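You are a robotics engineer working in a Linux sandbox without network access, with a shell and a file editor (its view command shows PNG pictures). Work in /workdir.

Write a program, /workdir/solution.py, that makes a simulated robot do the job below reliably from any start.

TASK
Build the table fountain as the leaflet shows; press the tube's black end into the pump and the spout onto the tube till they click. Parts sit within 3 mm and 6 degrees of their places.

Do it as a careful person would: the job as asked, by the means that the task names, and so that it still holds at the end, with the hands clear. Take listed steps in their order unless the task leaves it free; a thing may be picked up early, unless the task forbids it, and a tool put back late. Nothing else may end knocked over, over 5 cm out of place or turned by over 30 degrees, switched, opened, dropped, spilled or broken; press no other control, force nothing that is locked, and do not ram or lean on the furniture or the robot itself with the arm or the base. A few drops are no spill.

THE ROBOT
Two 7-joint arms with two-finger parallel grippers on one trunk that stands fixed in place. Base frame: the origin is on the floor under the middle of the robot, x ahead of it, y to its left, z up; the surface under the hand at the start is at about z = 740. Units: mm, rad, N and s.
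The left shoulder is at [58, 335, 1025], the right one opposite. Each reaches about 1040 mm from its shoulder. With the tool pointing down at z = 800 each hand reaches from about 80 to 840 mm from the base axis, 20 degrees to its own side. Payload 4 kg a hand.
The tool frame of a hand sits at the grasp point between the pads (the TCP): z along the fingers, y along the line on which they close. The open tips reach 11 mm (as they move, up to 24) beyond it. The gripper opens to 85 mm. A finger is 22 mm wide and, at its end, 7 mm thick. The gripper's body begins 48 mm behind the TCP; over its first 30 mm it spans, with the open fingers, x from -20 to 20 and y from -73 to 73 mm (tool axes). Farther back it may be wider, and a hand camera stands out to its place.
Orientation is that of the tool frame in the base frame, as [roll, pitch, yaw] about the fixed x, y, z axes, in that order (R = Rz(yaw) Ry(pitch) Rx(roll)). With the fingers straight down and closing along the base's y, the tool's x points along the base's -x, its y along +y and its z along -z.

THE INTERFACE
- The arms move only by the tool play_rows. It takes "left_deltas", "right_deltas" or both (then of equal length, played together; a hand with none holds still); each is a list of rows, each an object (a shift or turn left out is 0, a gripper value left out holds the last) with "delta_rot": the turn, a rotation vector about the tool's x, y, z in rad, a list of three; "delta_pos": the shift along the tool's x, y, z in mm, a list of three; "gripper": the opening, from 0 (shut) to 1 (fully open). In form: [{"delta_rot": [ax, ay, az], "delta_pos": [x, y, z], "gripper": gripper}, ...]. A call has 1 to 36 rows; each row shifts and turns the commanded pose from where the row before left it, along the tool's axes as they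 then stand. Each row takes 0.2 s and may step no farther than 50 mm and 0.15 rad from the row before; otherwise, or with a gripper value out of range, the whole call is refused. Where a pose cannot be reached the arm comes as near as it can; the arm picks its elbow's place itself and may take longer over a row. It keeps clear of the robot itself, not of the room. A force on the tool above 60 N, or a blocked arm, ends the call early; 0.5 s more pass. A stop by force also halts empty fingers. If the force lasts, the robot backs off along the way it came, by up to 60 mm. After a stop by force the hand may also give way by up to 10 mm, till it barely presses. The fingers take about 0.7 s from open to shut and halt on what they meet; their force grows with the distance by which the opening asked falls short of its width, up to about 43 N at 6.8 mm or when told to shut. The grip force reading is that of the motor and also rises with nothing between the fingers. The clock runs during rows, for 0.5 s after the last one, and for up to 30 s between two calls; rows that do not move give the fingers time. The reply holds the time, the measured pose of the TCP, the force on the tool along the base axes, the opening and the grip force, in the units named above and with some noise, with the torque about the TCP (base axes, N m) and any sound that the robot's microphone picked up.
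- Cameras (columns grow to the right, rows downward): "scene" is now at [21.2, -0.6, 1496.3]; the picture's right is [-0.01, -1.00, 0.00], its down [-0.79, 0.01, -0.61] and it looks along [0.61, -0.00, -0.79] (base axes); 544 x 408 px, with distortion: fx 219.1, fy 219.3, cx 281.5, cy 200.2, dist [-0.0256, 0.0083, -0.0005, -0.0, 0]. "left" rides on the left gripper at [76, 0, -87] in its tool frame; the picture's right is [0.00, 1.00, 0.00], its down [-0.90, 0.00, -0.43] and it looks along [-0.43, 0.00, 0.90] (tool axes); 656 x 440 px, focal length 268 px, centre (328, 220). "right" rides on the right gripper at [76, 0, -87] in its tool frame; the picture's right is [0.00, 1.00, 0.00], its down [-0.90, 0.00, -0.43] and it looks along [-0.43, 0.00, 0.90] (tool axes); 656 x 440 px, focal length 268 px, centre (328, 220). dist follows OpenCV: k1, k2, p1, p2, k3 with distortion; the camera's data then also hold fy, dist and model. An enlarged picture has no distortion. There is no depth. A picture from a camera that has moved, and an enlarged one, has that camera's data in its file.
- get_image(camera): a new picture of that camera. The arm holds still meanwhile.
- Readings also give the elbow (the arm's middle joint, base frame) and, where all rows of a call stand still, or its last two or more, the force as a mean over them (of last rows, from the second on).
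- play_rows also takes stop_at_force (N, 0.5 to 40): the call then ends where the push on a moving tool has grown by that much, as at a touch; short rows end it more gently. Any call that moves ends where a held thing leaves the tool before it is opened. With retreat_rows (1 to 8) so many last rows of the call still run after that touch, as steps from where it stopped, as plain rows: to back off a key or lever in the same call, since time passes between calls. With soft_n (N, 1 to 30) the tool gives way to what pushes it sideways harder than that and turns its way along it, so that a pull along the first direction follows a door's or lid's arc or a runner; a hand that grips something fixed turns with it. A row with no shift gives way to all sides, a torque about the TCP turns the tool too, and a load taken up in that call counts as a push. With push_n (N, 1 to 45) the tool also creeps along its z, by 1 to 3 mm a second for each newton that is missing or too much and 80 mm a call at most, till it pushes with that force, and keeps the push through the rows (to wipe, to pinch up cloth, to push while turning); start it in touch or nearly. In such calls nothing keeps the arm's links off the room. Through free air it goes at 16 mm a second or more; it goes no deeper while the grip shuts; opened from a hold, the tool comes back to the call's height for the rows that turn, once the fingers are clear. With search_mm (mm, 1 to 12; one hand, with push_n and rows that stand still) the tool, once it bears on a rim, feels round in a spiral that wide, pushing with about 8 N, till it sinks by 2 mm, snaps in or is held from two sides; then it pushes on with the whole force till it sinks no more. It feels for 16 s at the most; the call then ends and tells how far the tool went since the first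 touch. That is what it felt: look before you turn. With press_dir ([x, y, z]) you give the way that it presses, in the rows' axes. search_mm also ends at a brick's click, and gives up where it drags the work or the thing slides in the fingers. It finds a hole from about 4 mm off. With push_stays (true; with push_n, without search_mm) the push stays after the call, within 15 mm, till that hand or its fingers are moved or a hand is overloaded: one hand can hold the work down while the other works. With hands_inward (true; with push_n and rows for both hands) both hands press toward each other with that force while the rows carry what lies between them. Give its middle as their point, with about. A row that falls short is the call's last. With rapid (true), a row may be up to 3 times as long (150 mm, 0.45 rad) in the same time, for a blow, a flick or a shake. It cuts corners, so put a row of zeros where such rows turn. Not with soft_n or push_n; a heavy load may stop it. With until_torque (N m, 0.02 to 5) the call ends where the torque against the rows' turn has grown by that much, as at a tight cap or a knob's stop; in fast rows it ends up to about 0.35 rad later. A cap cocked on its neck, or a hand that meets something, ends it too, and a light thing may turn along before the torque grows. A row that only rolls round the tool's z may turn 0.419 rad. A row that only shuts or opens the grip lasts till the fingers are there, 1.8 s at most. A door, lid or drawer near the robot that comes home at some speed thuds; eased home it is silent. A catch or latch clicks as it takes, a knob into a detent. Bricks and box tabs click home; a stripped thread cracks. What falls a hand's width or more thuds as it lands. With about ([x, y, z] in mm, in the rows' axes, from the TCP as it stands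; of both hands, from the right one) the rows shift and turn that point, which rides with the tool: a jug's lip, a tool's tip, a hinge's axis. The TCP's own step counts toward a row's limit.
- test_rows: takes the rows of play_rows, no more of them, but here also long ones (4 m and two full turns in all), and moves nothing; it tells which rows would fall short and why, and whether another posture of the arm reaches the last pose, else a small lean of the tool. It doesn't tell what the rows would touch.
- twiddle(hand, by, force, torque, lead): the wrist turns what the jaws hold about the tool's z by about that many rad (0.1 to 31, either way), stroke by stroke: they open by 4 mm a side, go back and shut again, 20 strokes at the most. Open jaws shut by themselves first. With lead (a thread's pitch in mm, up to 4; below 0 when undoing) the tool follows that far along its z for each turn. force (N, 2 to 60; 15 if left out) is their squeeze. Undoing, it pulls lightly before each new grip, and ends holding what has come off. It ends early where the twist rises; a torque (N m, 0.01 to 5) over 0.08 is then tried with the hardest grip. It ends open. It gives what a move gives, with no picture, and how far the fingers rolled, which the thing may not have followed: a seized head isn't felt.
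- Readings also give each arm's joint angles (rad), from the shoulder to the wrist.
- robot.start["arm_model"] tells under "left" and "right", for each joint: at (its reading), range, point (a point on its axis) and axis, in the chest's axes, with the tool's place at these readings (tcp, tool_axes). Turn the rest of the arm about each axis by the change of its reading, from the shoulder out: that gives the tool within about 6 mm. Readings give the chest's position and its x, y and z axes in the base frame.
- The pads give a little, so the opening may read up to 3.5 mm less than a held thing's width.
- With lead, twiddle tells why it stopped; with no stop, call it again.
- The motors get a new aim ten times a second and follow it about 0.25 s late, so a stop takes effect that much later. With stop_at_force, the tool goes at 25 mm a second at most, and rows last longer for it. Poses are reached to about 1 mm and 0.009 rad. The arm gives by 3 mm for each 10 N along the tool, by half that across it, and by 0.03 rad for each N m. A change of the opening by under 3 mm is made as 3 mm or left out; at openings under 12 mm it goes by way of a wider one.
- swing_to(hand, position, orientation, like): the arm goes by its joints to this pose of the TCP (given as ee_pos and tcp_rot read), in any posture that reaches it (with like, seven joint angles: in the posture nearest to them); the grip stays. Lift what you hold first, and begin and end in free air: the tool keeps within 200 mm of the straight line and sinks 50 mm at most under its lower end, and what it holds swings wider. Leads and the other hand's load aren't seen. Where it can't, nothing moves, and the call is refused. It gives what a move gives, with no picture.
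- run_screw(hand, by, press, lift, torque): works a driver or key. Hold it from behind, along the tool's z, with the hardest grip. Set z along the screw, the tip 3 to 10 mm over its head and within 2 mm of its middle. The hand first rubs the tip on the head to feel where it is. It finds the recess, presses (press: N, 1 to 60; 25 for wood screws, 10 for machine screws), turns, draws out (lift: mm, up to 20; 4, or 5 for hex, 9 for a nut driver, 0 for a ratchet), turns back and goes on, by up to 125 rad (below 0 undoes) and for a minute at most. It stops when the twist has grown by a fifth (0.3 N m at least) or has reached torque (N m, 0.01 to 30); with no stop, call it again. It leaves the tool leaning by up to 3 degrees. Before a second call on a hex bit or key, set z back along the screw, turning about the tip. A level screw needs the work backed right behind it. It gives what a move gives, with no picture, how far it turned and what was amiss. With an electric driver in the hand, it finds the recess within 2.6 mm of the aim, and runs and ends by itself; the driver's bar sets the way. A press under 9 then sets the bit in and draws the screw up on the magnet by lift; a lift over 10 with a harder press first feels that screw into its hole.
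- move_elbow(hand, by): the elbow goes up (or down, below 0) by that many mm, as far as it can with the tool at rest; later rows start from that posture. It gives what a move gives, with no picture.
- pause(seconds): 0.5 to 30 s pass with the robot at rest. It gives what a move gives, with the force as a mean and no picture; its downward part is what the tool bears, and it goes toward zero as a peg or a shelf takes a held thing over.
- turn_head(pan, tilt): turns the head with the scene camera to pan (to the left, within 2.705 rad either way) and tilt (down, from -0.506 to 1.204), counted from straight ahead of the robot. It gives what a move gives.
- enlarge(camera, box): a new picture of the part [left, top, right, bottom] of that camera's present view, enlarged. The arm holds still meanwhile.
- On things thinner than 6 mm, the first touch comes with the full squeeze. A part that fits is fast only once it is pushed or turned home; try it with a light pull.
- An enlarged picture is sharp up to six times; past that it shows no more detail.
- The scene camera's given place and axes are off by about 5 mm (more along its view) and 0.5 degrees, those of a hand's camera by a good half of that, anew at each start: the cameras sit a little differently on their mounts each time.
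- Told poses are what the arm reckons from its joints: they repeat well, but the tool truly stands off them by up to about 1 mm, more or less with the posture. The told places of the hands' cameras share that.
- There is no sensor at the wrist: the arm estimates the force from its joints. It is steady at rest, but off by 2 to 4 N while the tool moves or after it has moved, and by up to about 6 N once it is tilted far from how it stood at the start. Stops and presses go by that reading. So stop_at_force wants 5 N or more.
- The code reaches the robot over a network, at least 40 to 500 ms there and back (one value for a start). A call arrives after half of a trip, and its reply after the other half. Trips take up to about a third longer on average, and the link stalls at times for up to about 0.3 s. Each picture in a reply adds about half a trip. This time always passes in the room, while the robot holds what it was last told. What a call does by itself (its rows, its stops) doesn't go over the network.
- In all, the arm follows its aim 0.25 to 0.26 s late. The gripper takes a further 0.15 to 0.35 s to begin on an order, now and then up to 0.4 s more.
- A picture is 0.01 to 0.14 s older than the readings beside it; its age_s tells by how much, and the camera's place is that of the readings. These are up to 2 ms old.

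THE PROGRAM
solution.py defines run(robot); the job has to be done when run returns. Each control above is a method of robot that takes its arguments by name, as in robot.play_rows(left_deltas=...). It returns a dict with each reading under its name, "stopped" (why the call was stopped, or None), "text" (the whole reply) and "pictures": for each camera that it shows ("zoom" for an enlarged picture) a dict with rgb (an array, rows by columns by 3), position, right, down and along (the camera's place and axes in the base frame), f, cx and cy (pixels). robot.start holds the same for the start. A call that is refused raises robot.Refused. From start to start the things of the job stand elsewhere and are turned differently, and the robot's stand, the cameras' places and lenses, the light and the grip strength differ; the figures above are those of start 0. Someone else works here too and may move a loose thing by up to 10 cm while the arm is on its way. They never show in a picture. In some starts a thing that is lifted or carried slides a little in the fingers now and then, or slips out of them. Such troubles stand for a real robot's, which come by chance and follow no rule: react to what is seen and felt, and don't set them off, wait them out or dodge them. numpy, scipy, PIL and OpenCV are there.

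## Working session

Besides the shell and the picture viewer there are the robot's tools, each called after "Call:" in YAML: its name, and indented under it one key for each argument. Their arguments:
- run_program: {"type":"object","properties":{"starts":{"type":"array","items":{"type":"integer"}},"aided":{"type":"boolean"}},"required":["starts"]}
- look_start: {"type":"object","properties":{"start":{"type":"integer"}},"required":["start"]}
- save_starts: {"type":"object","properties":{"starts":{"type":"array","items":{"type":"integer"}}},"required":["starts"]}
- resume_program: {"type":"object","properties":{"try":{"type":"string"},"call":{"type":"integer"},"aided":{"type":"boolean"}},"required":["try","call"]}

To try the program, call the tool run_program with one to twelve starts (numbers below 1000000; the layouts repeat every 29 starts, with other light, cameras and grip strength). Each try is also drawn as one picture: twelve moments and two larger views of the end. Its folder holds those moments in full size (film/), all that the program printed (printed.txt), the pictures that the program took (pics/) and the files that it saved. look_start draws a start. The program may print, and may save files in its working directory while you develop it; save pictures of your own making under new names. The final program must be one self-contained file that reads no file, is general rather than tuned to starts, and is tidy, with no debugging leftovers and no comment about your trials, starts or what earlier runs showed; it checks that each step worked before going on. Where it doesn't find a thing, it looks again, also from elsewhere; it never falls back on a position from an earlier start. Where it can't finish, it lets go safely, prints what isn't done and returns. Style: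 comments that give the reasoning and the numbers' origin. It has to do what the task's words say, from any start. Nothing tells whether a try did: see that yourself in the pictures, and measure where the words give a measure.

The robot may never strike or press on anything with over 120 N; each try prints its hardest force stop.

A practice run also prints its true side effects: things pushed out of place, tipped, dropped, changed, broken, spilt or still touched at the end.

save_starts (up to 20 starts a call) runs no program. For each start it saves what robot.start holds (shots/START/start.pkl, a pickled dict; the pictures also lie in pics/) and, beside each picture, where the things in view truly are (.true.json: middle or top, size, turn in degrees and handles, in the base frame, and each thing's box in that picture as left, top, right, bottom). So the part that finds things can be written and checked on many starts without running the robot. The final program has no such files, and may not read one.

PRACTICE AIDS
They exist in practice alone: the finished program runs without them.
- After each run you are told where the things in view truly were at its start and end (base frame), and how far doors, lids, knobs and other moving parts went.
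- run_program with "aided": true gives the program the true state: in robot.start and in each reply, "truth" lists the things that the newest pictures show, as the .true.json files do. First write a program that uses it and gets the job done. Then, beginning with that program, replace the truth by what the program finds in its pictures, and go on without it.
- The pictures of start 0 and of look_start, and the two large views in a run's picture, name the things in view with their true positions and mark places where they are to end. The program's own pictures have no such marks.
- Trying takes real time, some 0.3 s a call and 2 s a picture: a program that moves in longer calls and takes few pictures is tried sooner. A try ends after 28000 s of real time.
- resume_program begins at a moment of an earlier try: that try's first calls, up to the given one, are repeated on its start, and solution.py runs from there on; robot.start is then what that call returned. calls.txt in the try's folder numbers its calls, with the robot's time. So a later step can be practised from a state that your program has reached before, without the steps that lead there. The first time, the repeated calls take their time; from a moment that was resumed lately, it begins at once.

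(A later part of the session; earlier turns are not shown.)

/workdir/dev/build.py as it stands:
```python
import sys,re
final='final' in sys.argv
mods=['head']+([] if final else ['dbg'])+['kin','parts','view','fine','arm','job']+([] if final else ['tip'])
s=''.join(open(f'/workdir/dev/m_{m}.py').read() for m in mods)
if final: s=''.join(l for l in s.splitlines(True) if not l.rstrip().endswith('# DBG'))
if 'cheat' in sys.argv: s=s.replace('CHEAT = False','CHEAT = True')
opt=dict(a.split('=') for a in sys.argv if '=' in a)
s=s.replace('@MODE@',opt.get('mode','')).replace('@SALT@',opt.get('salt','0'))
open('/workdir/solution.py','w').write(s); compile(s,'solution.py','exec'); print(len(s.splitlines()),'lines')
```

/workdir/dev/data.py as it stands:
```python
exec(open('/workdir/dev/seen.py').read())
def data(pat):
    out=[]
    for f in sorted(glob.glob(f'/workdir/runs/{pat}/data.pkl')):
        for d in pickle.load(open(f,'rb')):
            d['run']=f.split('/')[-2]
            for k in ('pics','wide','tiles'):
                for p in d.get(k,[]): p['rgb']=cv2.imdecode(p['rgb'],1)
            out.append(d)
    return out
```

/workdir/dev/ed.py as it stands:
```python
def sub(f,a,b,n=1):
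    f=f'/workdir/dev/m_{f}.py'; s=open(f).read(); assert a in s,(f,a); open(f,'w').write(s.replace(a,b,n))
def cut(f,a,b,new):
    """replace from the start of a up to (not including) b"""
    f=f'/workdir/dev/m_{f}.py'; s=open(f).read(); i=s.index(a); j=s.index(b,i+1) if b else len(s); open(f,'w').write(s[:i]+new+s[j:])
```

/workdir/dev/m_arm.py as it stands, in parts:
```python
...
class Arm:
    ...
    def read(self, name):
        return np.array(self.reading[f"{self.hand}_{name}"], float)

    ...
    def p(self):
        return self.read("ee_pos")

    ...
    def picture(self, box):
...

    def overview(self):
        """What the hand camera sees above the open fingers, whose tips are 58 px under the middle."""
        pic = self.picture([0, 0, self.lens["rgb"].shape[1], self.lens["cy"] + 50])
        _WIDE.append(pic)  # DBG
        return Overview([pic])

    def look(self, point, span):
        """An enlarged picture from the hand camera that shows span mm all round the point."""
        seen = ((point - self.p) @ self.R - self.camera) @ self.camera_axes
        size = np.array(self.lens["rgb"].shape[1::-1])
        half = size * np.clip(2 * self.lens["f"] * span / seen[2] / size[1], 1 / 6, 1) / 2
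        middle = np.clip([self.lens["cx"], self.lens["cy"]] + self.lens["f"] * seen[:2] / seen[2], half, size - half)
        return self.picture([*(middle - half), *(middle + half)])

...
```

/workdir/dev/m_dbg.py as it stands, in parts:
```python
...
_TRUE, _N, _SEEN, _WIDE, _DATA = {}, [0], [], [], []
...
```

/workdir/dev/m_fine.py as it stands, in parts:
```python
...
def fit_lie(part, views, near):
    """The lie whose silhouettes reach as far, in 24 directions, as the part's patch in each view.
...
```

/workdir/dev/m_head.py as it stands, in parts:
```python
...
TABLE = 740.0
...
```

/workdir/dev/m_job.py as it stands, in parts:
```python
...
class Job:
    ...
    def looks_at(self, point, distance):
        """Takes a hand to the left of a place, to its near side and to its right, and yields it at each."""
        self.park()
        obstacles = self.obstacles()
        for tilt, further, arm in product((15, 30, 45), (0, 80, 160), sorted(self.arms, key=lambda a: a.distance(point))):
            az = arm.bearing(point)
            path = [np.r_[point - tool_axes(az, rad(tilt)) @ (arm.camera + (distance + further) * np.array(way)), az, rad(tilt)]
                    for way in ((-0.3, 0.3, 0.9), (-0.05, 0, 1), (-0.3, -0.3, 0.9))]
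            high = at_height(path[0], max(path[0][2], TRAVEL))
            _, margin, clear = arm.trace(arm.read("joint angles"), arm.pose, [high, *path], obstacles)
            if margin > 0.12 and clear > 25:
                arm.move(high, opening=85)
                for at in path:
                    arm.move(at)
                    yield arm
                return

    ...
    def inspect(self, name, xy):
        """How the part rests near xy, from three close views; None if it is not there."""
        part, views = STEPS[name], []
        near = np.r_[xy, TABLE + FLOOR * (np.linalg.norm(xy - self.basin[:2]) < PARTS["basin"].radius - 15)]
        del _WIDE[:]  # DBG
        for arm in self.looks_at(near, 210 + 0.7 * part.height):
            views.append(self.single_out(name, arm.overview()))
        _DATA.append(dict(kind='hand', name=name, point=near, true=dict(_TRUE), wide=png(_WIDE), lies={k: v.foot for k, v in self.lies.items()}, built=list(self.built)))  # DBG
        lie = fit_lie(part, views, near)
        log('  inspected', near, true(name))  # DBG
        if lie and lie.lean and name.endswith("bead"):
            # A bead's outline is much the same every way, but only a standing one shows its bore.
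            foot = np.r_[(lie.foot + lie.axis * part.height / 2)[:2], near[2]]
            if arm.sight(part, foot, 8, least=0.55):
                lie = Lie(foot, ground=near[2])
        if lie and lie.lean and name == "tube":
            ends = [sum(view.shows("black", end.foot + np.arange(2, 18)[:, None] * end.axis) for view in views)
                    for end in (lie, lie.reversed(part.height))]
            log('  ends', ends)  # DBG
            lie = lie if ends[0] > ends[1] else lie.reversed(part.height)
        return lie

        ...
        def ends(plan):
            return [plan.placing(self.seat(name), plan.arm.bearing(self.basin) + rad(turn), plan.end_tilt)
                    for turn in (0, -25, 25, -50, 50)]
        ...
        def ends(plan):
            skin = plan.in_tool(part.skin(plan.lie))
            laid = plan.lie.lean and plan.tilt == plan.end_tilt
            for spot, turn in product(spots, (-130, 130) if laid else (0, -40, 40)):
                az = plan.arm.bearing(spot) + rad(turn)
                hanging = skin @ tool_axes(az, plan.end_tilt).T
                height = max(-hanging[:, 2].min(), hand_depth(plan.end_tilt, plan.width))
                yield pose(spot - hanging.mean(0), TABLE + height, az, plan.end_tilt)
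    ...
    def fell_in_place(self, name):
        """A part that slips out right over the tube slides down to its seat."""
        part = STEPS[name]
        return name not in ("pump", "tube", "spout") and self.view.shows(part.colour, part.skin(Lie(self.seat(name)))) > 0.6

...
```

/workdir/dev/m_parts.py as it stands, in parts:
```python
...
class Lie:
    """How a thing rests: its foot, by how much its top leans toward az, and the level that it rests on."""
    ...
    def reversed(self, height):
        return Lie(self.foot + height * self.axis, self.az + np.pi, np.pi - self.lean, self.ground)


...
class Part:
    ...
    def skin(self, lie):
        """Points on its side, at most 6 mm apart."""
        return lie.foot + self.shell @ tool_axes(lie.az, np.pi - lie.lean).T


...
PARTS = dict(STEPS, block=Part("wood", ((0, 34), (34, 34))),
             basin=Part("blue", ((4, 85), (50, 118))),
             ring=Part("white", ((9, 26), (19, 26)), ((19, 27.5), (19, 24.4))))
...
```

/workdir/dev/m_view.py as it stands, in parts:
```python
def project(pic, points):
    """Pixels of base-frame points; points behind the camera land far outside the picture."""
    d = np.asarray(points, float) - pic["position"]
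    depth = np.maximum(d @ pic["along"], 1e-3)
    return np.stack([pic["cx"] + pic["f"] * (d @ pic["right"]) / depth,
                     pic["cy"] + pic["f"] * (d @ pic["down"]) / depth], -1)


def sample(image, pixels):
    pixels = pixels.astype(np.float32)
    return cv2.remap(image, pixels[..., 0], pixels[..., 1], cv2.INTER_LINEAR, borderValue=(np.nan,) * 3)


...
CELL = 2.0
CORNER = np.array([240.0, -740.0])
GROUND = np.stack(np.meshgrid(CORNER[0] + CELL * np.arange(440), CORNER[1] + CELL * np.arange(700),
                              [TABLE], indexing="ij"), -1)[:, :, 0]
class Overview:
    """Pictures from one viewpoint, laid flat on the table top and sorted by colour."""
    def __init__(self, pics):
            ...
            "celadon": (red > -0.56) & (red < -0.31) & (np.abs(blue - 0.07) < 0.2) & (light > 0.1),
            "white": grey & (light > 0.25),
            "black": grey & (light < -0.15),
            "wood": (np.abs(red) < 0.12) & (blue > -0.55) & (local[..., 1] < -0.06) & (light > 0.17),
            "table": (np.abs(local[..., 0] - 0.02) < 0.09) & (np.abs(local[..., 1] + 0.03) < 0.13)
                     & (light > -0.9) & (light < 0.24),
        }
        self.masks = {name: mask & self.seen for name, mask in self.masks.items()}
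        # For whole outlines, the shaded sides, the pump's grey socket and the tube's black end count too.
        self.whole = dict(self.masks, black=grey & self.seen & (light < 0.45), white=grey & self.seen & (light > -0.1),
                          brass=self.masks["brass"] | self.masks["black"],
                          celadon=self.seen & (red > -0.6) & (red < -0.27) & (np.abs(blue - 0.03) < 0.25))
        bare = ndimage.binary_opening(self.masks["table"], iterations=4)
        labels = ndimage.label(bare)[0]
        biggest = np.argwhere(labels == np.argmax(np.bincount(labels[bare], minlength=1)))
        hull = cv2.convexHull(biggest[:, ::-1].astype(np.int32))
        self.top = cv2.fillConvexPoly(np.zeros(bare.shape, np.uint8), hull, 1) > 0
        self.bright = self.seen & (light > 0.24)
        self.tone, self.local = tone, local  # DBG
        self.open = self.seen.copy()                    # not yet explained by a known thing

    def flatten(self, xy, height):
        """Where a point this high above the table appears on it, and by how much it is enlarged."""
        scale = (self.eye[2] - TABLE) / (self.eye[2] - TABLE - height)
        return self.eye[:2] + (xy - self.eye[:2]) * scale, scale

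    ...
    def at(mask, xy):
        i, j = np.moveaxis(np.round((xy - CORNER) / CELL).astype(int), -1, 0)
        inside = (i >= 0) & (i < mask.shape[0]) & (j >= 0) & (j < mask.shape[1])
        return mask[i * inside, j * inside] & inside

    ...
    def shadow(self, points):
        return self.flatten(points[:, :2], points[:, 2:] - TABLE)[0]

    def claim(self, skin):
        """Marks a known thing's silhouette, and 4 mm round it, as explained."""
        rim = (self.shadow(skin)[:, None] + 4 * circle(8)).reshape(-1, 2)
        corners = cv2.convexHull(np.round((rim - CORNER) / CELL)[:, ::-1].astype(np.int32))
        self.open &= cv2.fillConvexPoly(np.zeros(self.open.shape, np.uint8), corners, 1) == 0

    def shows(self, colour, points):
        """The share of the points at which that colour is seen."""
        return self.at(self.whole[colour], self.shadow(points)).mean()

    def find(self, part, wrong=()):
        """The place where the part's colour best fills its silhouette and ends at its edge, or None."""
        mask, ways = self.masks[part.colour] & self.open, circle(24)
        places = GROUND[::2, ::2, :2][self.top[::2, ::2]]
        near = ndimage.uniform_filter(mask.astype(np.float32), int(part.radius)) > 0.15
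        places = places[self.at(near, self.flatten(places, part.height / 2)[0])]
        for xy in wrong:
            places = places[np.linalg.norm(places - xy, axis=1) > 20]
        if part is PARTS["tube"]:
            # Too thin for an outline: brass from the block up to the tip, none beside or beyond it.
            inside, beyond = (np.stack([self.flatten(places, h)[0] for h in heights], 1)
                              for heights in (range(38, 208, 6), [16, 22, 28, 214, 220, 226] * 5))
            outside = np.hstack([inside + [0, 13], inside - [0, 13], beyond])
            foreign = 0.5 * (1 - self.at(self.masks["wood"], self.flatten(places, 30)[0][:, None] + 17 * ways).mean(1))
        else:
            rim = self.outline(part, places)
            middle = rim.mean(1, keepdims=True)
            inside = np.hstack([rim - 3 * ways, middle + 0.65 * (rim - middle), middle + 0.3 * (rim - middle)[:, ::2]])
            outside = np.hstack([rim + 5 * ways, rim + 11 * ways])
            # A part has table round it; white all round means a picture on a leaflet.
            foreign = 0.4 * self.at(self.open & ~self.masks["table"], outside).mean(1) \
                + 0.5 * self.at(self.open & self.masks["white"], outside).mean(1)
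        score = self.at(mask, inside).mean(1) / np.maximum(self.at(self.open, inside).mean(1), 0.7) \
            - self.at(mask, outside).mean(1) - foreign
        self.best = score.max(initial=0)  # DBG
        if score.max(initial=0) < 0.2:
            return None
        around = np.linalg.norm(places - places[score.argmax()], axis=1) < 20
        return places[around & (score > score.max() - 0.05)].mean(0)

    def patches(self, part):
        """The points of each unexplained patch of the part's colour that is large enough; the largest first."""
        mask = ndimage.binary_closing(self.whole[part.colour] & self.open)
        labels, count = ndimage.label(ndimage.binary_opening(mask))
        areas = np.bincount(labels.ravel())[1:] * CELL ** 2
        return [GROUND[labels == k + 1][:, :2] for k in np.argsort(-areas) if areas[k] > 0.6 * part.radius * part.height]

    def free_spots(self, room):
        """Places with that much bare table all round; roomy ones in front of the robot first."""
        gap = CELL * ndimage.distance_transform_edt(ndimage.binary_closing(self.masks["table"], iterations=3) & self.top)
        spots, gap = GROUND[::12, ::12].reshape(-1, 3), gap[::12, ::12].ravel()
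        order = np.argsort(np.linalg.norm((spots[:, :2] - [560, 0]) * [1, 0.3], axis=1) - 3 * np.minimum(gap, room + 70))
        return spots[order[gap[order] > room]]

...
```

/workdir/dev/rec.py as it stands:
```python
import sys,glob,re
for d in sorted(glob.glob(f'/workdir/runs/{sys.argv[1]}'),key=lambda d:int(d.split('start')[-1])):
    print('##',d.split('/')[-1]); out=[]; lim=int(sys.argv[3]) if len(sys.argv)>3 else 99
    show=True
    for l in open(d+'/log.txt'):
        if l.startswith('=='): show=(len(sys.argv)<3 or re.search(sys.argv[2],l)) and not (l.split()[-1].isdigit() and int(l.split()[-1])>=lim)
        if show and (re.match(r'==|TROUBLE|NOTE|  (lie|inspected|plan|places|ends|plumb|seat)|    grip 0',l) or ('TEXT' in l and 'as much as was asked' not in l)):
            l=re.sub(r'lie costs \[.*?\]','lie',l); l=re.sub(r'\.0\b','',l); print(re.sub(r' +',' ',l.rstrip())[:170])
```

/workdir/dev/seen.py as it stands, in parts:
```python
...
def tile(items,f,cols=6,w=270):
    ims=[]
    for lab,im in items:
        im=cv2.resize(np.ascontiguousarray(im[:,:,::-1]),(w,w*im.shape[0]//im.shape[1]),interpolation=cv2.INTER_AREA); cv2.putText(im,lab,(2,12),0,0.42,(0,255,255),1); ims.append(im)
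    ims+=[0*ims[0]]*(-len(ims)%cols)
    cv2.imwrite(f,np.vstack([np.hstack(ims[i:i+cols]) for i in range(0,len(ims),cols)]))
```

```bash
cd /workdir; cat dev/seen.py; python3 dev/rec.py '014_*' 'pump|tube|cover' 3 | cut -c1-150 | head -190
```

```text
import pickle,glob,os,sys
_d=os.getcwd(); os.chdir('/tmp'); exec(open('/workdir/solution.py').read()); os.chdir(_d)
def seen(run):
    out=pickle.load(open(f'/workdir/runs/{run}/seen.pkl','rb'))
    for s in out: s['pic']['rgb']=cv2.imdecode(s['pic']['rgb'],1)
    return out
def tile(items,f,cols=6,w=270):
    ims=[]
    for lab,im in items:
        im=cv2.resize(np.ascontiguousarray(im[:,:,::-1]),(w,w*im.shape[0]//im.shape[1]),interpolation=cv2.INTER_AREA); cv2.putText(im,lab,(2,12),0,0.42,(0,255,255),1); ims.append(im)
    ims+=[0*ims[0]]*(-len(ims)%cols)
    cv2.imwrite(f,np.vstack([np.hstack(ims[i:i+cols]) for i in range(0,len(ims),cols)]))
## 014_start0
== tipping pump
 plan left az -23 tilt 30 end [674. 24. 787.] [-27. 30.] slack 20 clear 30 cost 1.5
 grip 0 42.8 42.6 F [-0.8 -0.6 0. ]
NOTE tipped pump basin TRUE [716, 63] z [740, 801] tilt 91
== pump 0
 places [[734, 65], [615, -470], [700, -559], [576, -575], [875, -618]] TRUE [716, 63] z [740, 801] tilt 91
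 lie 3 share 0.79 lean 88 az 177 off 0.5 mid [715.47 61.9 772.16]
 inspected [734.46 64.76 749. ] TRUE [716, 63] z [740, 801] tilt 91
TROUBLE no grasp is clear TRUE [716, 63] z [740, 801] tilt 91
== pump 1
 places [[735, 65], [615, -470], [701, -559], [575, -575], [875, -618]] TRUE [716, 63] z [740, 801] tilt 91
 lie 3 share 0.80 lean 89 az 176 off -0.2 mid [715.42 62.1 771.22]
 inspected [734.56 64.81 749. ] TRUE [716, 63] z [740, 801] tilt 91
TROUBLE no grasp is clear TRUE [716, 63] z [740, 801] tilt 91
== pump 2
 places [[734, 65], [615, -470], [701, -560], [575, -574], [875, -618]] TRUE [716, 63] z [740, 801] tilt 91
 lie 3 share 0.79 lean 89 az 177 off 0.1 mid [715.12 61.92 771.35]
 inspected [734.43 64.81 749. ] TRUE [716, 63] z [740, 801] tilt 91
TROUBLE no grasp is clear TRUE [716, 63] z [740, 801] tilt 91
== tipping tube
 plan left az -3 tilt 55 end [674. 23. 928.] [-27. 55.] slack 20 clear 30 cost 2.3
 grip 0 9.6 42.9 F [-1.1 -0.8 -1.1]
NOTE tipped tube None TRUE [479, 265] z [739, 751] tilt 90
== tube 0
 places [[471, 261], [598, -698]] TRUE [479, 265] z [739, 751] tilt 90
 lie 3 share 0.68 lean 111 az 223 off -69.6 mid [485.55 264.41 711.06]
 inspected [471.18 260.58 740. ] TRUE [479, 265] z [739, 751] tilt 90
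 lie 3 share 0.33 lean -0 az -21 off -148.5 mid [ 573.19 -690.22 692.53]
 inspected [ 597.66 -698.15 740. ] TRUE [479, 265] z [739, 751] tilt 90
 places [[334, 336]] TRUE [479, 265] z [739, 751] tilt 90
 lie 3 share 0.91 lean 91 az 39 off -5.7 mid [481.67 266.34 741.42]
 inspected [333.99 335.52 740. ] TRUE [479, 265] z [739, 751] tilt 90
 ends [np.float64(0), np.float64(2.125)]
 plan left az -141 tilt -29 end [658. 32. 938.] [-27. 60.] slack 24 clear 30 cost 1.7
 grip 0 9.6 43.1 F [-0.4 -0.3 0.8]
 plumb 0.78 [560.36 166.15 815.79] [-126.91 1.19 96.69] lean 1.25 side -1.7 TRUE [562, 166] z [818, 1020] tilt 1
 plumb 0.83 [559.48 167.23 816.15] [-127.5 0.97 95.61] lean 0.22 side -1.8 TRUE [560, 168] z [818, 1020] tilt 1
 seat -0.8 TRUE [560, 168] z [818, 1020] tilt 1
 TEXT ['heard: snap']
== tipping cover
 plan left az -11 tilt 52 end [670. 26. 827.] [-27. 52.] slack 20 clear 30 cost 2
 grip 0 28.8 42.9 F [-0.8 0.5 -1.1]
NOTE tipped cover None TRUE [437, 360] z [732, 819] tilt 92
== cover 0
 places [[442, 375], [495, -256], [995, 204], [992, 27]] TRUE [437, 360] z [732, 819] tilt 92
 lie 3 share 0.99 lean 90 az 248 off -1 mid [438.35 361.95 775.91]
 inspected [441.61 374.78 740. ] TRUE [437, 360] z [732, 819] tilt 92
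 plan left az -112 tilt -28 end [477. 195. 768.] [22. 62.] slack 24 clear 30 cost 1.3
 grip 0 72 42.6 F [-0.9 -0.1 -0.3]
 TEXT ['left hand out of reach, approached as far as the arm can: row 5 (row 5: joint 6, 7 at its end (1 is at the shoulder); short by 9 mm and 0 rad)
NOTE shifted
== cover 1
 places [[471, 191], [495, -255], [995, 204], [992, 27]] TRUE [481, 195] z [740, 808] tilt 0
 inspected [470.81 190.87 740. ] TRUE [481, 195] z [740, 808] tilt 0
 inspected [ 495. -255.34 740. ] TRUE [481, 195] z [740, 808] tilt 0
 lie 3 share 0.21 lean 63 az 94 off 25.8 mid [914.69 183.42 813.27]
 inspected [994.6 204.18 740. ] TRUE [481, 195] z [740, 808] tilt 0
 plan left az 22 tilt 52 end [669. 21. 827.] [-2. 52.] slack 20 clear 30 cost 2.1
 grip 0 29.6 42.2 F [-2.4 -0.5 -0.7]
 seat -0.3 TRUE [608, 76] z [1006, 1075] tilt 0
## 014_start2
== tipping pump
 plan left az -35 tilt 30 end [623. -25. 787.] [-33. 30.] slack 20 clear 30 cost 1.6
 grip 0 43.2 27.8 F [-1.3 -1.8 4.5]
NOTE tipped pump None TRUE [403, -157] z [731, 793] tilt 91
== pump 0
 places [[408, -163], [558, -520], [824, -666]] TRUE [403, -157] z [731, 793] tilt 91
 lie 3 share 0.91 lean 88 az 148 off 0.1 mid [ 401.95 -158.35 762.94]
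 inspected [ 408.3 -163.03 740. ] TRUE [403, -157] z [731, 793] tilt 91
 plan right az 148 tilt -26 end [474. 308. 761.] [57. 62.] slack 24 clear 30 cost 1.3
 grip 0 44 27.6 F [ 0.6 -0.8 1.7]
NOTE shifted
== pump 1
 places [[480, 318], [558, -520], [520, -625], [824, -666]] TRUE [481, 317] z [740, 782] tilt 0
 lie 3 share 0.92 lean -1 az -0 off 1.8 mid [482.43 316.52 763.23]
 inspected [480.16 317.7 740. ] TRUE [481, 317] z [740, 782] tilt 0
 plan left az -33 tilt 30 end [623. -25. 787.] [-33. 30.] slack 20 clear 30 cost 1.9
 grip 0 43.6 27.6 F [-0.2 -2.6 1.5]
 seat 0.2 TRUE [628, 53] z [813, 856] tilt 0
== tipping tube
 plan left az -5 tilt 55 end [624. -26. 928.] [-33. 55.] slack 20 clear 30 cost 2.2
 grip 0 9.6 28.4 F [-0.4 -3.5 1.8]
NOTE tipped tube None TRUE [477, 315] z [738, 752] tilt 90
== tube 0
 places [[477, 334]] TRUE [477, 315] z [738, 752] tilt 90
 lie 3 share 0.47 lean 54 az 88 off -63.8 mid [478.71 289.38 739.18]
 inspected [477.45 334.48 740. ] TRUE [477, 315] z [738, 752] tilt 90
 places [[481, 350], [282, 332], [886, 156]] TRUE [477, 315] z [738, 752] tilt 90
 TEXT ['right hand out of reach, approached as far as the arm can: row 2 (row 2: the arm would meet the other arm; short by 35 mm and 0 rad)']
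TROUBLE the right arm fell short TRUE [477, 315] z [738, 752] tilt 90
== tube 1
 places [[477, 334]] TRUE [477, 315] z [738, 752] tilt 90
 lie 3 share 0.53 lean 41 az 85 off -78.4 mid [477.49 294.17 741.3 ]
 inspected [477.41 334.45 740. ] TRUE [477, 315] z [738, 752] tilt 90
 places [[481, 353], [281, 329], [884, 158]] TRUE [477, 315] z [738, 752] tilt 90
 TEXT ['right hand out of reach, approached as far as the arm can: row 2 (row 2: the arm would meet the other arm; short by 32 mm and 0 rad)']
TROUBLE the right arm fell short TRUE [477, 315] z [738, 752] tilt 90
== tube 2
 places [[477, 335]] TRUE [477, 315] z [738, 752] tilt 90
 lie 3 share 0.53 lean 43 az 86 off -90.6 mid [476.81 298.24 726.22]
 inspected [477.45 334.53 740. ] TRUE [477, 315] z [738, 752] tilt 90
 places [[481, 348], [289, 332], [889, 156]] TRUE [477, 315] z [738, 752] tilt 90
 TEXT ['right hand out of reach, approached as far as the arm can: row 2 (row 2: the arm would meet the other arm; short by 26 mm and 0 rad)']
TROUBLE the right arm fell short TRUE [477, 315] z [738, 752] tilt 90
== tipping cover
 plan left az -10 tilt 52 end [620. -23. 827.] [-33. 52.] slack 20 clear 30 cost 1.9
 grip 0 28.8 27.6 F [-0.8 -2.8 1.7]
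NOTE tipped cover None TRUE [428, 341] z [732, 819] tilt 92
== cover 0
 places [[428, 334], [945, 147], [940, -31]] TRUE [428, 341] z [732, 819] tilt 92
 lie 3 share 1.00 lean 93 az 87 off -0.1 mid [428.89 340.61 776.98]
 inspected [427.52 333.71 740. ] TRUE [428, 341] z [732, 819] tilt 92
 plan left az 87 tilt -31 end [ 406. -425. 768.] [-65. 62.] slack 24 clear 30 cost 1.2
 grip 0 72 27.3 F [-0.5 -0.9 1.8]
NOTE shifted
== cover 1
 places [[398, -419], [940, -31], [945, 147]] TRUE [409, -428] z [740, 808] tilt 0
 lie 3 share 1.00 lean 0 az -3 off -2.8 mid [ 408.2 -427.87 771.21]
 inspected [ 398.29 -418.77 740. ] TRUE [409, -428] z [740, 808] tilt 0
 plan right az -65 tilt 60 end [618. -35. 825.] [28. 60.] slack 20 clear 30 cost 2.5
 grip 0 29.6 28.1 F [0.7 1.6 1.5]
 seat 0.5 TRUE [525, -23] z [1006, 1075] tilt 1
## 014_start4
== tipping pump
 plan left az -10 tilt 30 end [624. 24. 787.] [-29. 30.] slack 20 clear 25 cost 1.7
 grip 0 43.2 40.5 F [1. 2. 1.4]
NOTE tipped pump basin TRUE [636, 82] z [746, 796] tilt 91
== pump 0
 places [[656, 84], [561, -467], [645, -554], [521, -570], [819, -616]] TRUE [636, 82] z [746, 796] tilt 91
 lie 3 share 0.87 lean 89 az 174 off -0.9 mid [636.48 81.78 770.52]
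 inspected [656.24 83.57 749. ] TRUE [636, 82] z [746, 796] tilt 91
TROUBLE no grasp is clear TRUE [636, 82] z [746, 796] tilt 91
== pump 1
 places [[656, 84], [561, -467], [644, -553], [521, -570], [819, -618]] TRUE [636, 82] z [746, 796] tilt 91
 lie 3 share 0.88 lean 90 az 175 off -0.4 mid [636.43 82.1 770.76]
 inspected [655.87 83.87 749. ] TRUE [636, 82] z [746, 796] tilt 91
TROUBLE no grasp is clear TRUE [636, 82] z [746, 796] tilt 91
== pump 2
 places [[656, 84], [561, -467], [646, -554], [522, -572], [819, -617]] TRUE [636, 82] z [746, 796] tilt 91
 lie 3 share 0.85 lean 89 az 174 off -0.4 mid [636.54 82.11 770.92]
 inspected [655.93 83.53 749. ] TRUE [636, 82] z [746, 796] tilt 91
TROUBLE no grasp is clear TRUE [636, 82] z [746, 796] tilt 91
## 014_start7
== tipping pump
 plan left az -22 tilt 30 end [672. 73. 787.] [-23. 30.] slack 20 clear 26 cost 1.5
TROUBLE in tipping it does not stand where it seemed to
== pump 0
 places [[422, 223], [607, -418], [693, -507], [565, -522], [870, -578]] TRUE [426, 220] z [740, 782] tilt 0
 lie 3 share 0.96 lean 1 az -1 off 2.4 mid [424.59 219.65 763.59]
 inspected [421.74 223.01 740. ] TRUE [426, 220] z [740, 782] tilt 0
 plan left az 23 tilt 30 end [672. 73. 787.] [-23. 30.] slack 20 clear 30 cost 1.9
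 grip 0 43.1 37.9 F [0.9 0.5 1.2]
 seat -0.3 TRUE [667, 154] z [813, 856] tilt 0
== tipping tube
 plan left az -0 tilt 55 end [673. 73. 928.] [-23. 55.] slack 20 clear 30 cost 2.2
 grip 0 10.1 38.8 F [-0.6 2.4 -1.4]
NOTE tipped tube None TRUE [429, 123] z [738, 752] tilt 90
== tube 0
 places [[448, 152], [585, -647], [585, -696]] TRUE [429, 123] z [738, 752] tilt 90
 lie 3 share 0.08 lean 93 az 25 off -211.2 mid [444.4 251.23 538.23]
 inspected [447.63 151.57 740. ] TRUE [429, 123] z [738, 752] tilt 90
 lie 3 share 0.33 lean 1 az 81 off -139.1 mid [ 577.75 -637.97 701.93]
 inspected [ 585.36 -647.1 740. ] TRUE [429, 123] z [738, 752] tilt 90
 lie 3 share 0.32 lean -0 az 38 off -141.8 mid [ 577.88 -682.82 699.26]
 inspected [ 585.31 -695.63 740. ] TRUE [429, 123] z [738, 752] tilt 90
 places [[321, 371], [935, 257]] TRUE [429, 123] z [738, 752] tilt 90
 lie 2 share 0.10 lean 77 az 90 off -0.3 mid [317.49 180.98 766.78]
 inspected [320.94 370.54 740. ] TRUE [429, 123] z [738, 752] tilt 90
 lie 3 share 0.15 lean 36 az 139 off 13.9 mid [757.62 311.53 838.96]
 inspected [935.48 257.28 740. ] TRUE [429, 123] z [738, 752] tilt 90
 places [] TRUE [429, 123] z [738, 752] tilt 90
 places [[414, 104]] TRUE [429, 123] z [738, 752] tilt 90
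 lie 3 share 0.19 lean 90 az 202 off -90.1 mid [432.34 207.39 654.8 ]
 inspected [413.58 103.61 740. ] TRUE [429, 123] z [738, 752] tilt 90
 places [[548, -287]] TRUE [429, 123] z [738, 752] tilt 90
 lie 3 share 0.13 lean -2 az 162 off 25.8 mid [ 440.15 -276.47 866.89]
 inspected [ 547.61 -286.98 740. ] TRUE [429, 123] z [738, 752] tilt 90
 places [[471, 167], [255, -334], [565, -683], [922, -541]] TRUE [429, 123] z [738, 752] tilt 90
 TEXT ['left hand out of reach, approached as far as the arm can: row 2 (row 2: the arm would meet the other arm; short by 6 mm and 0 rad)']
TROUBLE the left arm fell short TRUE [429, 123] z [738, 752] tilt 90
== tube 1
 TEXT ['left hand out of reach, approached as far as the arm can: row 1 (row 1: the arm would meet the other arm; short by 33 mm and 0 rad)']
 places [[448, 152], [585, -647], [585, -696]] TRUE [429, 123] z [738, 752] tilt 90
 lie 3 share 0.19 lean 95 az 23 off -206.2 mid [446.2 248.51 547.13]
 inspected [448.06 151.95 740. ] TRUE [429, 123] z [738, 752] tilt 90
 lie 3 share 0.31 lean -0 az 20 off -142.8 mid [ 577.36 -637.22 698.22]
 inspected [ 585.36 -647.09 740. ] TRUE [429, 123] z [738, 752] tilt 90
 lie 3 share 0.31 lean -0 az -16 off -141.7 mid [ 577.88 -683.14 699.36]
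 inspected [ 585.29 -695.54 740. ] TRUE [429, 123] z [738, 752] tilt 90
```

```bash
cd /workdir; cat > /tmp/e.py <<'EOF'
exec(open('/workdir/dev/ed.py').read())
cut('arm','    def overview(self):','    def look(self','''    def overview(self):
        """What the hand camera sees above the open fingers, whose tips are 58 px under the middle."""
        pic = self.picture([0, 0, *self.lens["rgb"].shape[1::-1]])
        pic["rgb"] = pic["rgb"][:int(pic["cy"] + 50 * pic["f"] / self.lens["f"])]
        _WIDE.append(pic)  # DBG
        return Overview([pic])

''')
sub('view','''        return self.flatten(points[:, :2], points[:, 2:] - TABLE)[0]
''','''        """Where the points appear on the table. Those nearly as high as the eye land far out, as they should."""
        return self.flatten(points[:, :2], np.minimum(points[:, 2:] - TABLE, 0.9 * (self.eye[2] - TABLE)))[0]
''')
EOF
python3 /tmp/e.py; python3 dev/build.py mode=tip
cat > /tmp/t1.py <<'EOF'
exec(open('/workdir/dev/data.py').read())
D=[d for d in data('014_*') if d['kind']=='hand']
items=[]; got=set()
for d in D:
    key=(d['run'],d['name']); T=d['true'][d['name']]
    if d['name'] not in('tube',) or key in got or np.linalg.norm(d['point'][:2]-T['centre'][:2])>60: continue
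    got.add(key); print(key,len(d['wide']),T['centre'],T['tilt'],[(p['rgb'].shape,p['f'],p['cy']) for p in d['wide']][:1])
    for pic in d['wide']:
        pic['rgb']=pic['rgb'][:int(pic['cy']+50*pic['f']/268)]
        v=Overview([pic])
        i,j=((v.flatten(np.array(T['centre'][:2]),10)[0]-CORNER)/CELL).astype(int)
        flat=np.nan_to_num(sample(pic['rgb'].astype(np.float32),project(pic,GROUND))).astype(np.uint8)
        m=v.whole[PARTS[d['name']].colour]
        c=lambda a: a[max(i-65,0):i+65,j-65:j+65]
        f=cv2.resize(c(flat),(390,390),interpolation=cv2.INTER_CUBIC); mm=cv2.resize(c(m).astype(np.uint8),(390,390),interpolation=0)
        f[(mm>0)^(ndimage.binary_erosion(mm,iterations=1))]=(255,0,255)
        items.append((f"{d['run'][9:]} {d['name']}",f))
tile(items,'/tmp/a.png',cols=6,w=260)
EOF
python3 /tmp/t1.py
```

```text
1310 lines
('014_start0', 'tube') 3 [479.0, 265.0, 745.0] 90 [((440, 656, 3), 268.3, 220.0)]
('014_start15', 'tube') 3 [411.0, -235.0, 745.0] 90 [((440, 656, 3), 268.3, 220.0)]
('014_start2', 'tube') 3 [477.0, 315.0, 745.0] 90 [((440, 656, 3), 268.3, 220.0)]
('014_start7', 'tube') 3 [429.0, 123.0, 745.0] 90 [((440, 656, 3), 268.3, 220.0)]
```

View /tmp/a.png

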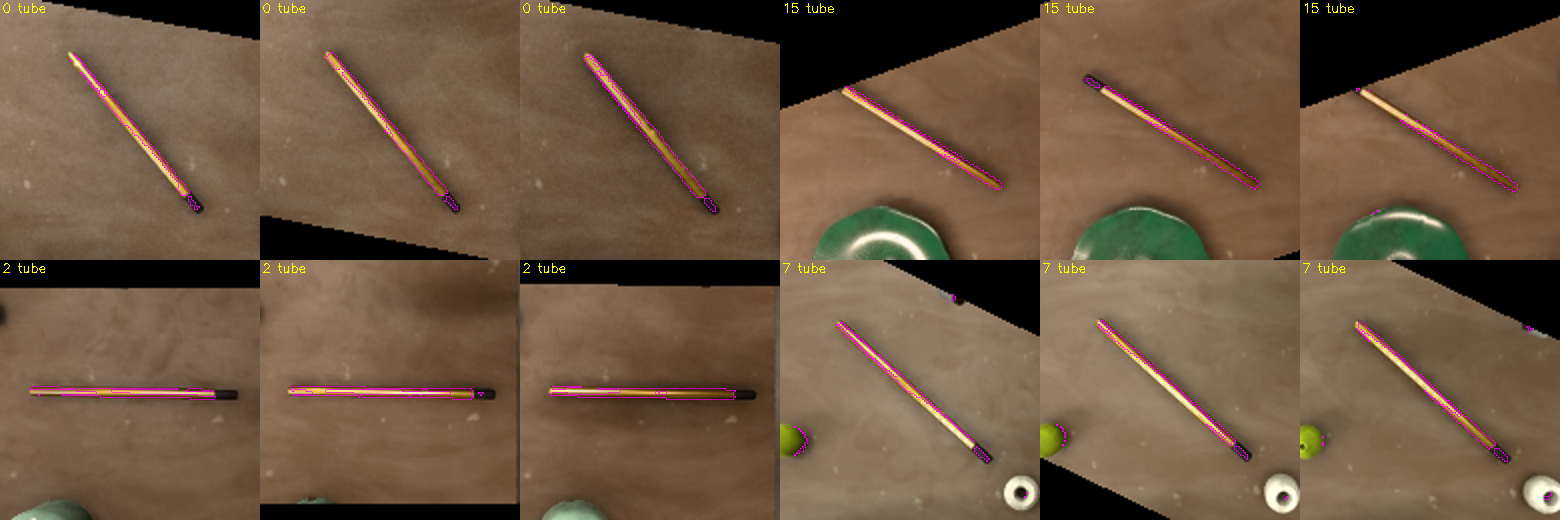

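```bash
cd /workdir; cat > /tmp/e.py <<'EOF'
exec(open('/workdir/dev/ed.py').read())
cut('view','        # For whole outlines','        bare = ndimage.binary_opening','''        # For whole outlines, the shaded sides and the pump's grey socket count too. The tube shines or is
        # black in places, so anything under 18 mm wide that is not table may belong to it.
        other = ndimage.binary_closing(self.seen & (~self.masks["table"] | (light < -0.6)))
        thin = other & ~ndimage.binary_dilation(ndimage.binary_opening(other, np.ones((9, 9))), iterations=3)
        self.whole = dict(self.masks, black=grey & self.seen & (light < 0.45), white=grey & self.seen & (light > -0.1),
                          brass=self.masks["brass"] | thin,
                          celadon=self.seen & (red > -0.6) & (red < -0.27) & (np.abs(blue - 0.03) < 0.25))
''')
cut('view','    def shows(self','    def find(self','''    def shows(self, mask, points):
        """The share of the points that appear within the mask."""
        return self.at(mask, self.shadow(points)).mean()

''')
cut('view','    def patches(self','    def free_spots','''    def patches(self, part):
        """The points of each unexplained patch that has the part's colour and is large enough."""
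        labels = ndimage.label(ndimage.binary_opening(ndimage.binary_closing(self.whole[part.colour] & self.open)))[0]
        cells = np.bincount(labels.ravel())
        plain = np.bincount(labels.ravel(), self.masks[part.colour].ravel())
        found = (cells * CELL ** 2 > 0.6 * part.radius * part.height) & (plain > 0.1 * cells)
        return [GROUND[labels == k][:, :2] for k in np.flatnonzero(found) if k]

''')
cut('job','            ends = [sum(view.shows("black"','            log(\'  ends\'','''            ends = [sum(view.shows(view.masks["brass"] | view.bright, end.foot + np.arange(2, 18)[:, None] * end.axis)
                        for view in views) for end in (lie, lie.reversed(part.height))]
''')
sub('job','lie = lie if ends[0] > ends[1] else lie.reversed(part.height)','lie = lie if ends[0] < ends[1] else lie.reversed(part.height)      # its foot is the black end')
sub('job','self.view.shows(part.colour, part.skin(','self.view.shows(self.view.whole[part.colour], part.skin(')
sub('job','((-0.3, 0.3, 0.9), (-0.05, 0, 1), (-0.3, -0.3, 0.9))','((-0.22, 0.32, 0.92), (-0.1, 0, 1), (-0.22, -0.32, 0.92))')
EOF
python3 /tmp/e.py; python3 dev/build.py mode=tip; python3 /tmp/t1.py >/dev/null
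cat > /tmp/t3.py <<'EOF'
exec(open('/workdir/dev/data.py').read())
log=lambda *a: print('   ',*a[2:],end=' ')
D=[d for d in data('014_*') if d['kind']=='hand' and d['name']==sys.argv[1]]
got=set()
for d in D:
    name=d['name']; part=PARTS[name]; T=d['true'][name]
    key=(d['run'],tuple(np.round(d['point']/15)))
    if key in got: continue
    got.add(key)
    views=[Overview([dict(p,rgb=p['rgb'][:270])]) for p in d['wide']]
    for v in views:
        for o,f in d['lies'].items():
            if o!=name and (o in (*d['built'],'ring') or PARTS[o].colour==part.colour): v.claim(PARTS[o].skin(Lie(f)))
    print(d['run'],d['point'].round(),end=' ')
    lie=fit_lie(part,views,d['point'])
    print(T['centre'],T['tilt'],lie is not None,end=' ')
    if lie and name=='tube': print([round(sum(view.shows(view.masks["brass"] | view.bright, end.foot + np.arange(2, 18)[:, None] * end.axis) for view in views),2) for end in (lie, lie.reversed(part.height))],end='')
    print()
EOF
python3 /tmp/t3.py tube; python3 /tmp/t3.py 'white bead'
```

```text
1314 lines
014_start0 [471. 261. 740.]     3 share 1.00 lean 90 az 40 off -1.0 mid [479.85 265.67 743.9 ] [479.0, 265.0, 745.0] 90 True [np.float64(2.94), np.float64(0.0)]
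014_start0 [ 598. -698.  740.]     3 share 0.39 lean -1 az -50 off -146.4 mid [ 574.13 -689.86  694.6 ] [479.0, 265.0, 745.0] 90 False 
014_start0 [334. 336. 740.]     3 share 1.00 lean 90 az 40 off -1.4 mid [480.78 266.72 744.19] [479.0, 265.0, 745.0] 90 True [np.float64(2.94), np.float64(0.0)]
014_start15 [ 436. -201.  740.]     3 share 0.71 lean 97 az 238 off -26.6 mid [ 414.34 -234.23  731.32] [411.0, -235.0, 745.0] 90 False 
014_start15 [305. 324. 740.] [411.0, -235.0, 745.0] 90 False 
014_start15 [261. -48. 740.]     3 share 0.49 lean 110 az 252 off -63.9 mid [ 434.76 -238.87  714.48] [411.0, -235.0, 745.0] 90 False 
014_start15 [282.  -2. 740.]     3 share 0.51 lean 125 az 630 off -111.0 mid [ 461.58 -232.74  690.72] [411.0, -235.0, 745.0] 90 False 
014_start15 [ 262. -168.  740.]     3 share 0.80 lean 90 az 238 off -4.2 mid [ 413.13 -234.34  741.14] [411.0, -235.0, 745.0] 90 True [np.float64(2.94), np.float64(0.0)]
014_start15 [ 458. -404.  740.]     3 share 0.47 lean 90 az 417 off -10.6 mid [ 414.21 -225.27  734.29] [411.0, -235.0, 745.0] 90 False 
014_start15 [ 413. -508.  740.] [411.0, -235.0, 745.0] 90 False 
014_start15 [305. 316. 740.] [411.0, -235.0, 745.0] 90 False 
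014_start15 [ 456. -407.  740.]     3 share 0.45 lean 89 az -123 off -11.3 mid [ 414.59 -224.73  734.5 ] [411.0, -235.0, 745.0] 90 False 
014_start15 [ 644. -709.  740.] [411.0, -235.0, 745.0] 90 False 
014_start15 [ 507. -664.  740.] [411.0, -235.0, 745.0] 90 False 
014_start15 [ 904. -642.  740.] [411.0, -235.0, 745.0] 90 False 
014_start15 [ 435. -203.  740.]     3 share 0.69 lean 97 az 238 off -24.6 mid [ 413.84 -235.08  733.35] [411.0, -235.0, 745.0] 90 False 
014_start15 [275. -12. 740.]     3 share 0.49 lean 121 az 2428 off -99.0 mid [ 460.54 -236.41  696.53] [411.0, -235.0, 745.0] 90 False 
014_start15 [ 262. -180.  740.]     3 share 0.83 lean 89 az 58 off -6.1 mid [ 413.3  -234.48  740.1 ] [411.0, -235.0, 745.0] 90 True [np.float64(0.0), np.float64(2.94)]
014_start15 [ 455. -418.  740.]     3 share 0.39 lean 77 az 2764 off -20.4 mid [ 426.15 -219.82  746.5 ] [411.0, -235.0, 745.0] 90 False 
014_start15 [ 488. -712.  740.] [411.0, -235.0, 745.0] 90 False 
014_start2 [477. 334. 740.]     3 share 0.83 lean 100 az 89 off -34.5 mid [477.57 314.51 728.43] [477.0, 315.0, 745.0] 90 False 
014_start2 [365. 151. 740.]     3 share 0.81 lean 90 az 2069 off 0.8 mid [477.18 312.78 745.87] [477.0, 315.0, 745.0] 90 True [np.float64(0.06), np.float64(2.88)]
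014_start7 [448. 152. 740.]     3 share 1.00 lean 90 az 228 off -0.9 mid [428.37 122.94 744.68] [429.0, 123.0, 745.0] 90 True [np.float64(0.0), np.float64(2.75)]
014_start7 [ 585. -647.  740.]     3 share 0.32 lean -1 az 2 off -142.5 mid [ 577.91 -637.23  698.56] [429.0, 123.0, 745.0] 90 False 
014_start7 [ 585. -696.  740.]     3 share 0.29 lean -1 az -16 off -140.4 mid [ 578.85 -683.29  700.63] [429.0, 123.0, 745.0] 90 False 
014_start7 [321. 371. 740.]     3 share 0.87 lean 90 az -2472 off -1.2 mid [427.67 123.29 744.08] [429.0, 123.0, 745.0] 90 True [np.float64(2.5), np.float64(0.0)]
014_start7 [935. 257. 740.] [429.0, 123.0, 745.0] 90 False 
014_start7 [414. 104. 740.]     3 share 1.00 lean 90 az 228 off -0.3 mid [427.9  123.21 744.99] [429.0, 123.0, 745.0] 90 True [np.float64(0.0), np.float64(2.44)]
014_start7 [ 548. -287.  740.]     3 share 0.27 lean 127 az -1583 off -408.6 mid [ 551.89 -835.06  395.66] [429.0, 123.0, 745.0] 90 False 
014_start7 [ 582. -243.  740.]     3 share 0.16 lean 82 az 33 off -461.9 mid [259.82 510.29 297.78] [429.0, 123.0, 745.0] 90 False 
014_start7 [323. 374. 740.]     3 share 0.88 lean 90 az -1932 off -3.8 mid [428.64 122.09 741.5 ] [429.0, 123.0, 745.0] 90 True [np.float64(0.0), np.float64(2.56)]
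014_start7 [384.  75. 740.]     3 share 1.00 lean 90 az 48 off -2.6 mid [428.64 123.68 742.61] [429.0, 123.0, 745.0] 90 True [np.float64(2.94), np.float64(0.0)]
014_start7 [ 657. -511.  740.]     3 share 0.17 lean 170 az 930 off -58.1 mid [ 574.93 -631.46  782.19] [429.0, 123.0, 745.0] 90 False 
014_start0 [ 489. -169.  740.]     3 share 1.00 lean 90 az 91 off 0.4 mid [ 484.87 -164.86  756.4 ] [485.0, -165.0, 756.0] 90 True 
014_start2 [372. 263. 740.]     3 share 0.99 lean 91 az 98 off 2.3 mid [371.86 261.81 758.29] [373.0, 262.0, 756.0] 90 True 
014_start2 [ 621. -713.  740.] [373.0, 262.0, 756.0] 90 False 
numpy/_core/fromnumeric.py:3860: RuntimeWarning: Mean of empty slice.
  return _methods._mean(a, axis=axis, dtype=dtype,
numpy/_core/_methods.py:136: RuntimeWarning: invalid value encountered in divide
  ret = um.true_divide(
```

View /tmp/a.png

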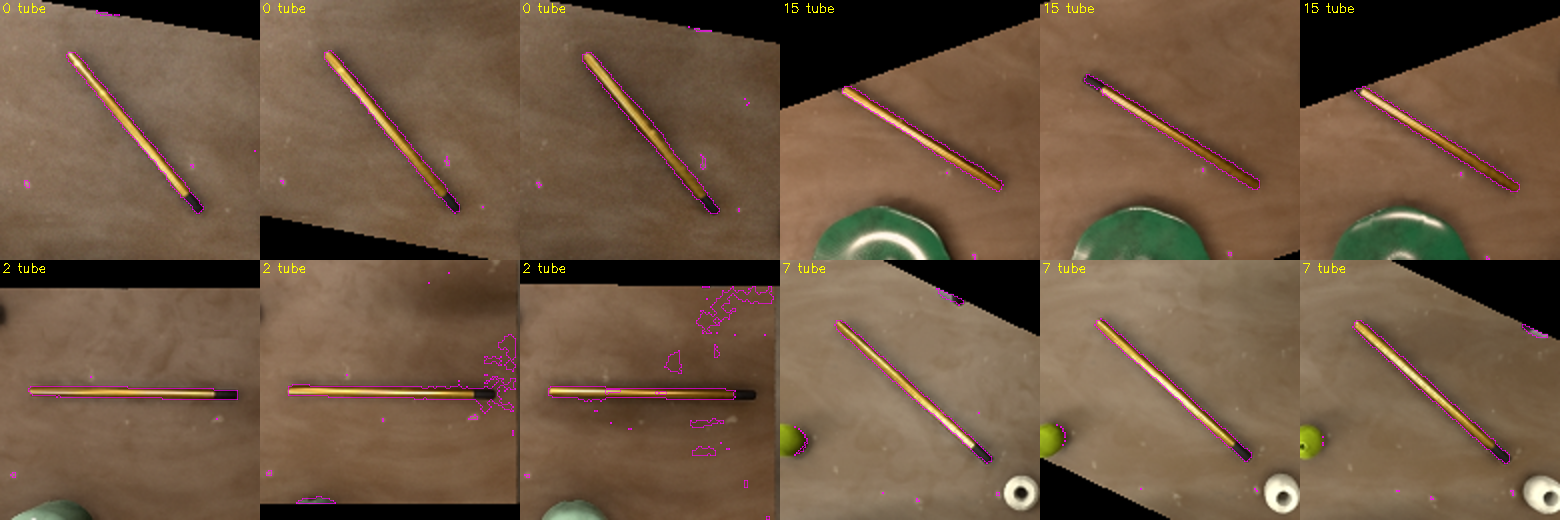

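```bash
cd /workdir; cat > /tmp/e.py <<'EOF'
exec(open('/workdir/dev/ed.py').read())
cut('view','        # For whole outlines','        self.whole = ','''        # For whole outlines, the shaded sides and the pump's grey socket count too. The tube shines or is
        # black in places, but there it stands out from the 34 mm around, as no shadow does.
        levels = np.clip(128 + 40 * light, 0, 255).astype(np.uint8)
        thin = self.seen & (np.abs(levels - cv2.medianBlur(levels, 17).astype(float)) > 40 * 0.45)
''')
sub('view','''        return self.at(mask, self.shadow(points)).mean()''','''        return self.at(mask, self.shadow(points)).mean()''')
EOF
python3 /tmp/e.py; python3 dev/build.py mode=tip; python3 /tmp/t1.py >/dev/null; python3 /tmp/t3.py tube 2>&1 | grep -E "off -?[0-9]{1,2}\." | cut -c1-170
```

```text
1314 lines
014_start0 [471. 261. 740.]     3 share 0.99 lean 91 az 220 off -4.9 mid [480.89 266.89 741.73] [479.0, 265.0, 745.0] 90 True [np.float64(0.0), np.float64(2.56)]
014_start0 [334. 336. 740.]     3 share 0.92 lean 90 az 40 off -0.1 mid [481.32 267.58 745.01] [479.0, 265.0, 745.0] 90 True [np.float64(3.0), np.float64(0.0)]
014_start15 [ 436. -201.  740.]     3 share 0.69 lean 83 az 59 off -27.0 mid [ 414.36 -234.78  730.91] [411.0, -235.0, 745.0] 90 False 
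014_start15 [261. -48. 740.]     3 share 0.52 lean 110 az 616 off -66.7 mid [ 440.33 -240.21  712.88] [411.0, -235.0, 745.0] 90 False 
014_start15 [ 262. -168.  740.]     3 share 0.81 lean 90 az 58 off -4.6 mid [ 412.19 -234.8   740.91] [411.0, -235.0, 745.0] 90 True [np.float64(0.0), np.float64(3.0)]
014_start15 [ 458. -404.  740.]     3 share 0.45 lean 82 az 240 off -33.8 mid [ 422.02 -209.99  725.33] [411.0, -235.0, 745.0] 90 False 
014_start15 [ 456. -407.  740.]     3 share 0.33 lean 82 az 240 off -32.3 mid [ 421.87 -210.24  726.42] [411.0, -235.0, 745.0] 90 False 
014_start15 [ 435. -203.  740.]     3 share 0.69 lean 82 az 59 off -27.3 mid [ 414.34 -235.12  731.1 ] [411.0, -235.0, 745.0] 90 False 
014_start15 [275. -12. 740.]     3 share 0.47 lean 120 az 269 off -93.2 mid [ 458.16 -234.85  701.45] [411.0, -235.0, 745.0] 90 False 
014_start15 [ 262. -180.  740.]     3 share 0.81 lean 90 az 598 off -3.6 mid [ 412.17 -234.45  741.26] [411.0, -235.0, 745.0] 90 True [np.float64(3.0), np.float64(0.0)]
014_start15 [ 455. -418.  740.]     3 share 0.39 lean 77 az 244 off -31.8 mid [ 425.85 -209.48  734.95] [411.0, -235.0, 745.0] 90 False 
014_start2 [477. 334. 740.]     3 share 0.99 lean 91 az 269 off -3.5 mid [478.12 316.77 742.47] [477.0, 315.0, 745.0] 90 True [np.float64(0.0), np.float64(3.0)]
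014_start2 [365. 151. 740.]     3 share 0.95 lean 91 az -2251 off -0.9 mid [477.4  313.99 745.7 ] [477.0, 315.0, 745.0] 90 True [np.float64(0.0), np.float64(2.94)]
014_start7 [448. 152. 740.]     3 share 0.63 lean 101 az 227 off -39.3 mid [428.35 125.12 725.34] [429.0, 123.0, 745.0] 90 False 
014_start7 [321. 371. 740.]     3 share 0.73 lean 91 az 588 off -5.2 mid [429.08 123.53 741.44] [429.0, 123.0, 745.0] 90 True [np.float64(0.0), np.float64(3.0)]
014_start7 [414. 104. 740.]     3 share 0.77 lean 103 az 227 off -43.5 mid [429.05 126.12 723.33] [429.0, 123.0, 745.0] 90 False 
014_start7 [323. 374. 740.]     3 share 0.75 lean 90 az -312 off -4.6 mid [429.67 123.33 740.77] [429.0, 123.0, 745.0] 90 True [np.float64(2.62), np.float64(0.0)]
014_start7 [384.  75. 740.]     3 share 0.87 lean 92 az 228 off -9.4 mid [429.73 125.33 738.55] [429.0, 123.0, 745.0] 90 True [np.float64(0.0), np.float64(3.0)]
014_start7 [ 657. -511.  740.]     3 share 0.21 lean 170 az -507 off -57.3 mid [ 574.42 -630.5   783.07] [429.0, 123.0, 745.0] 90 False 
```

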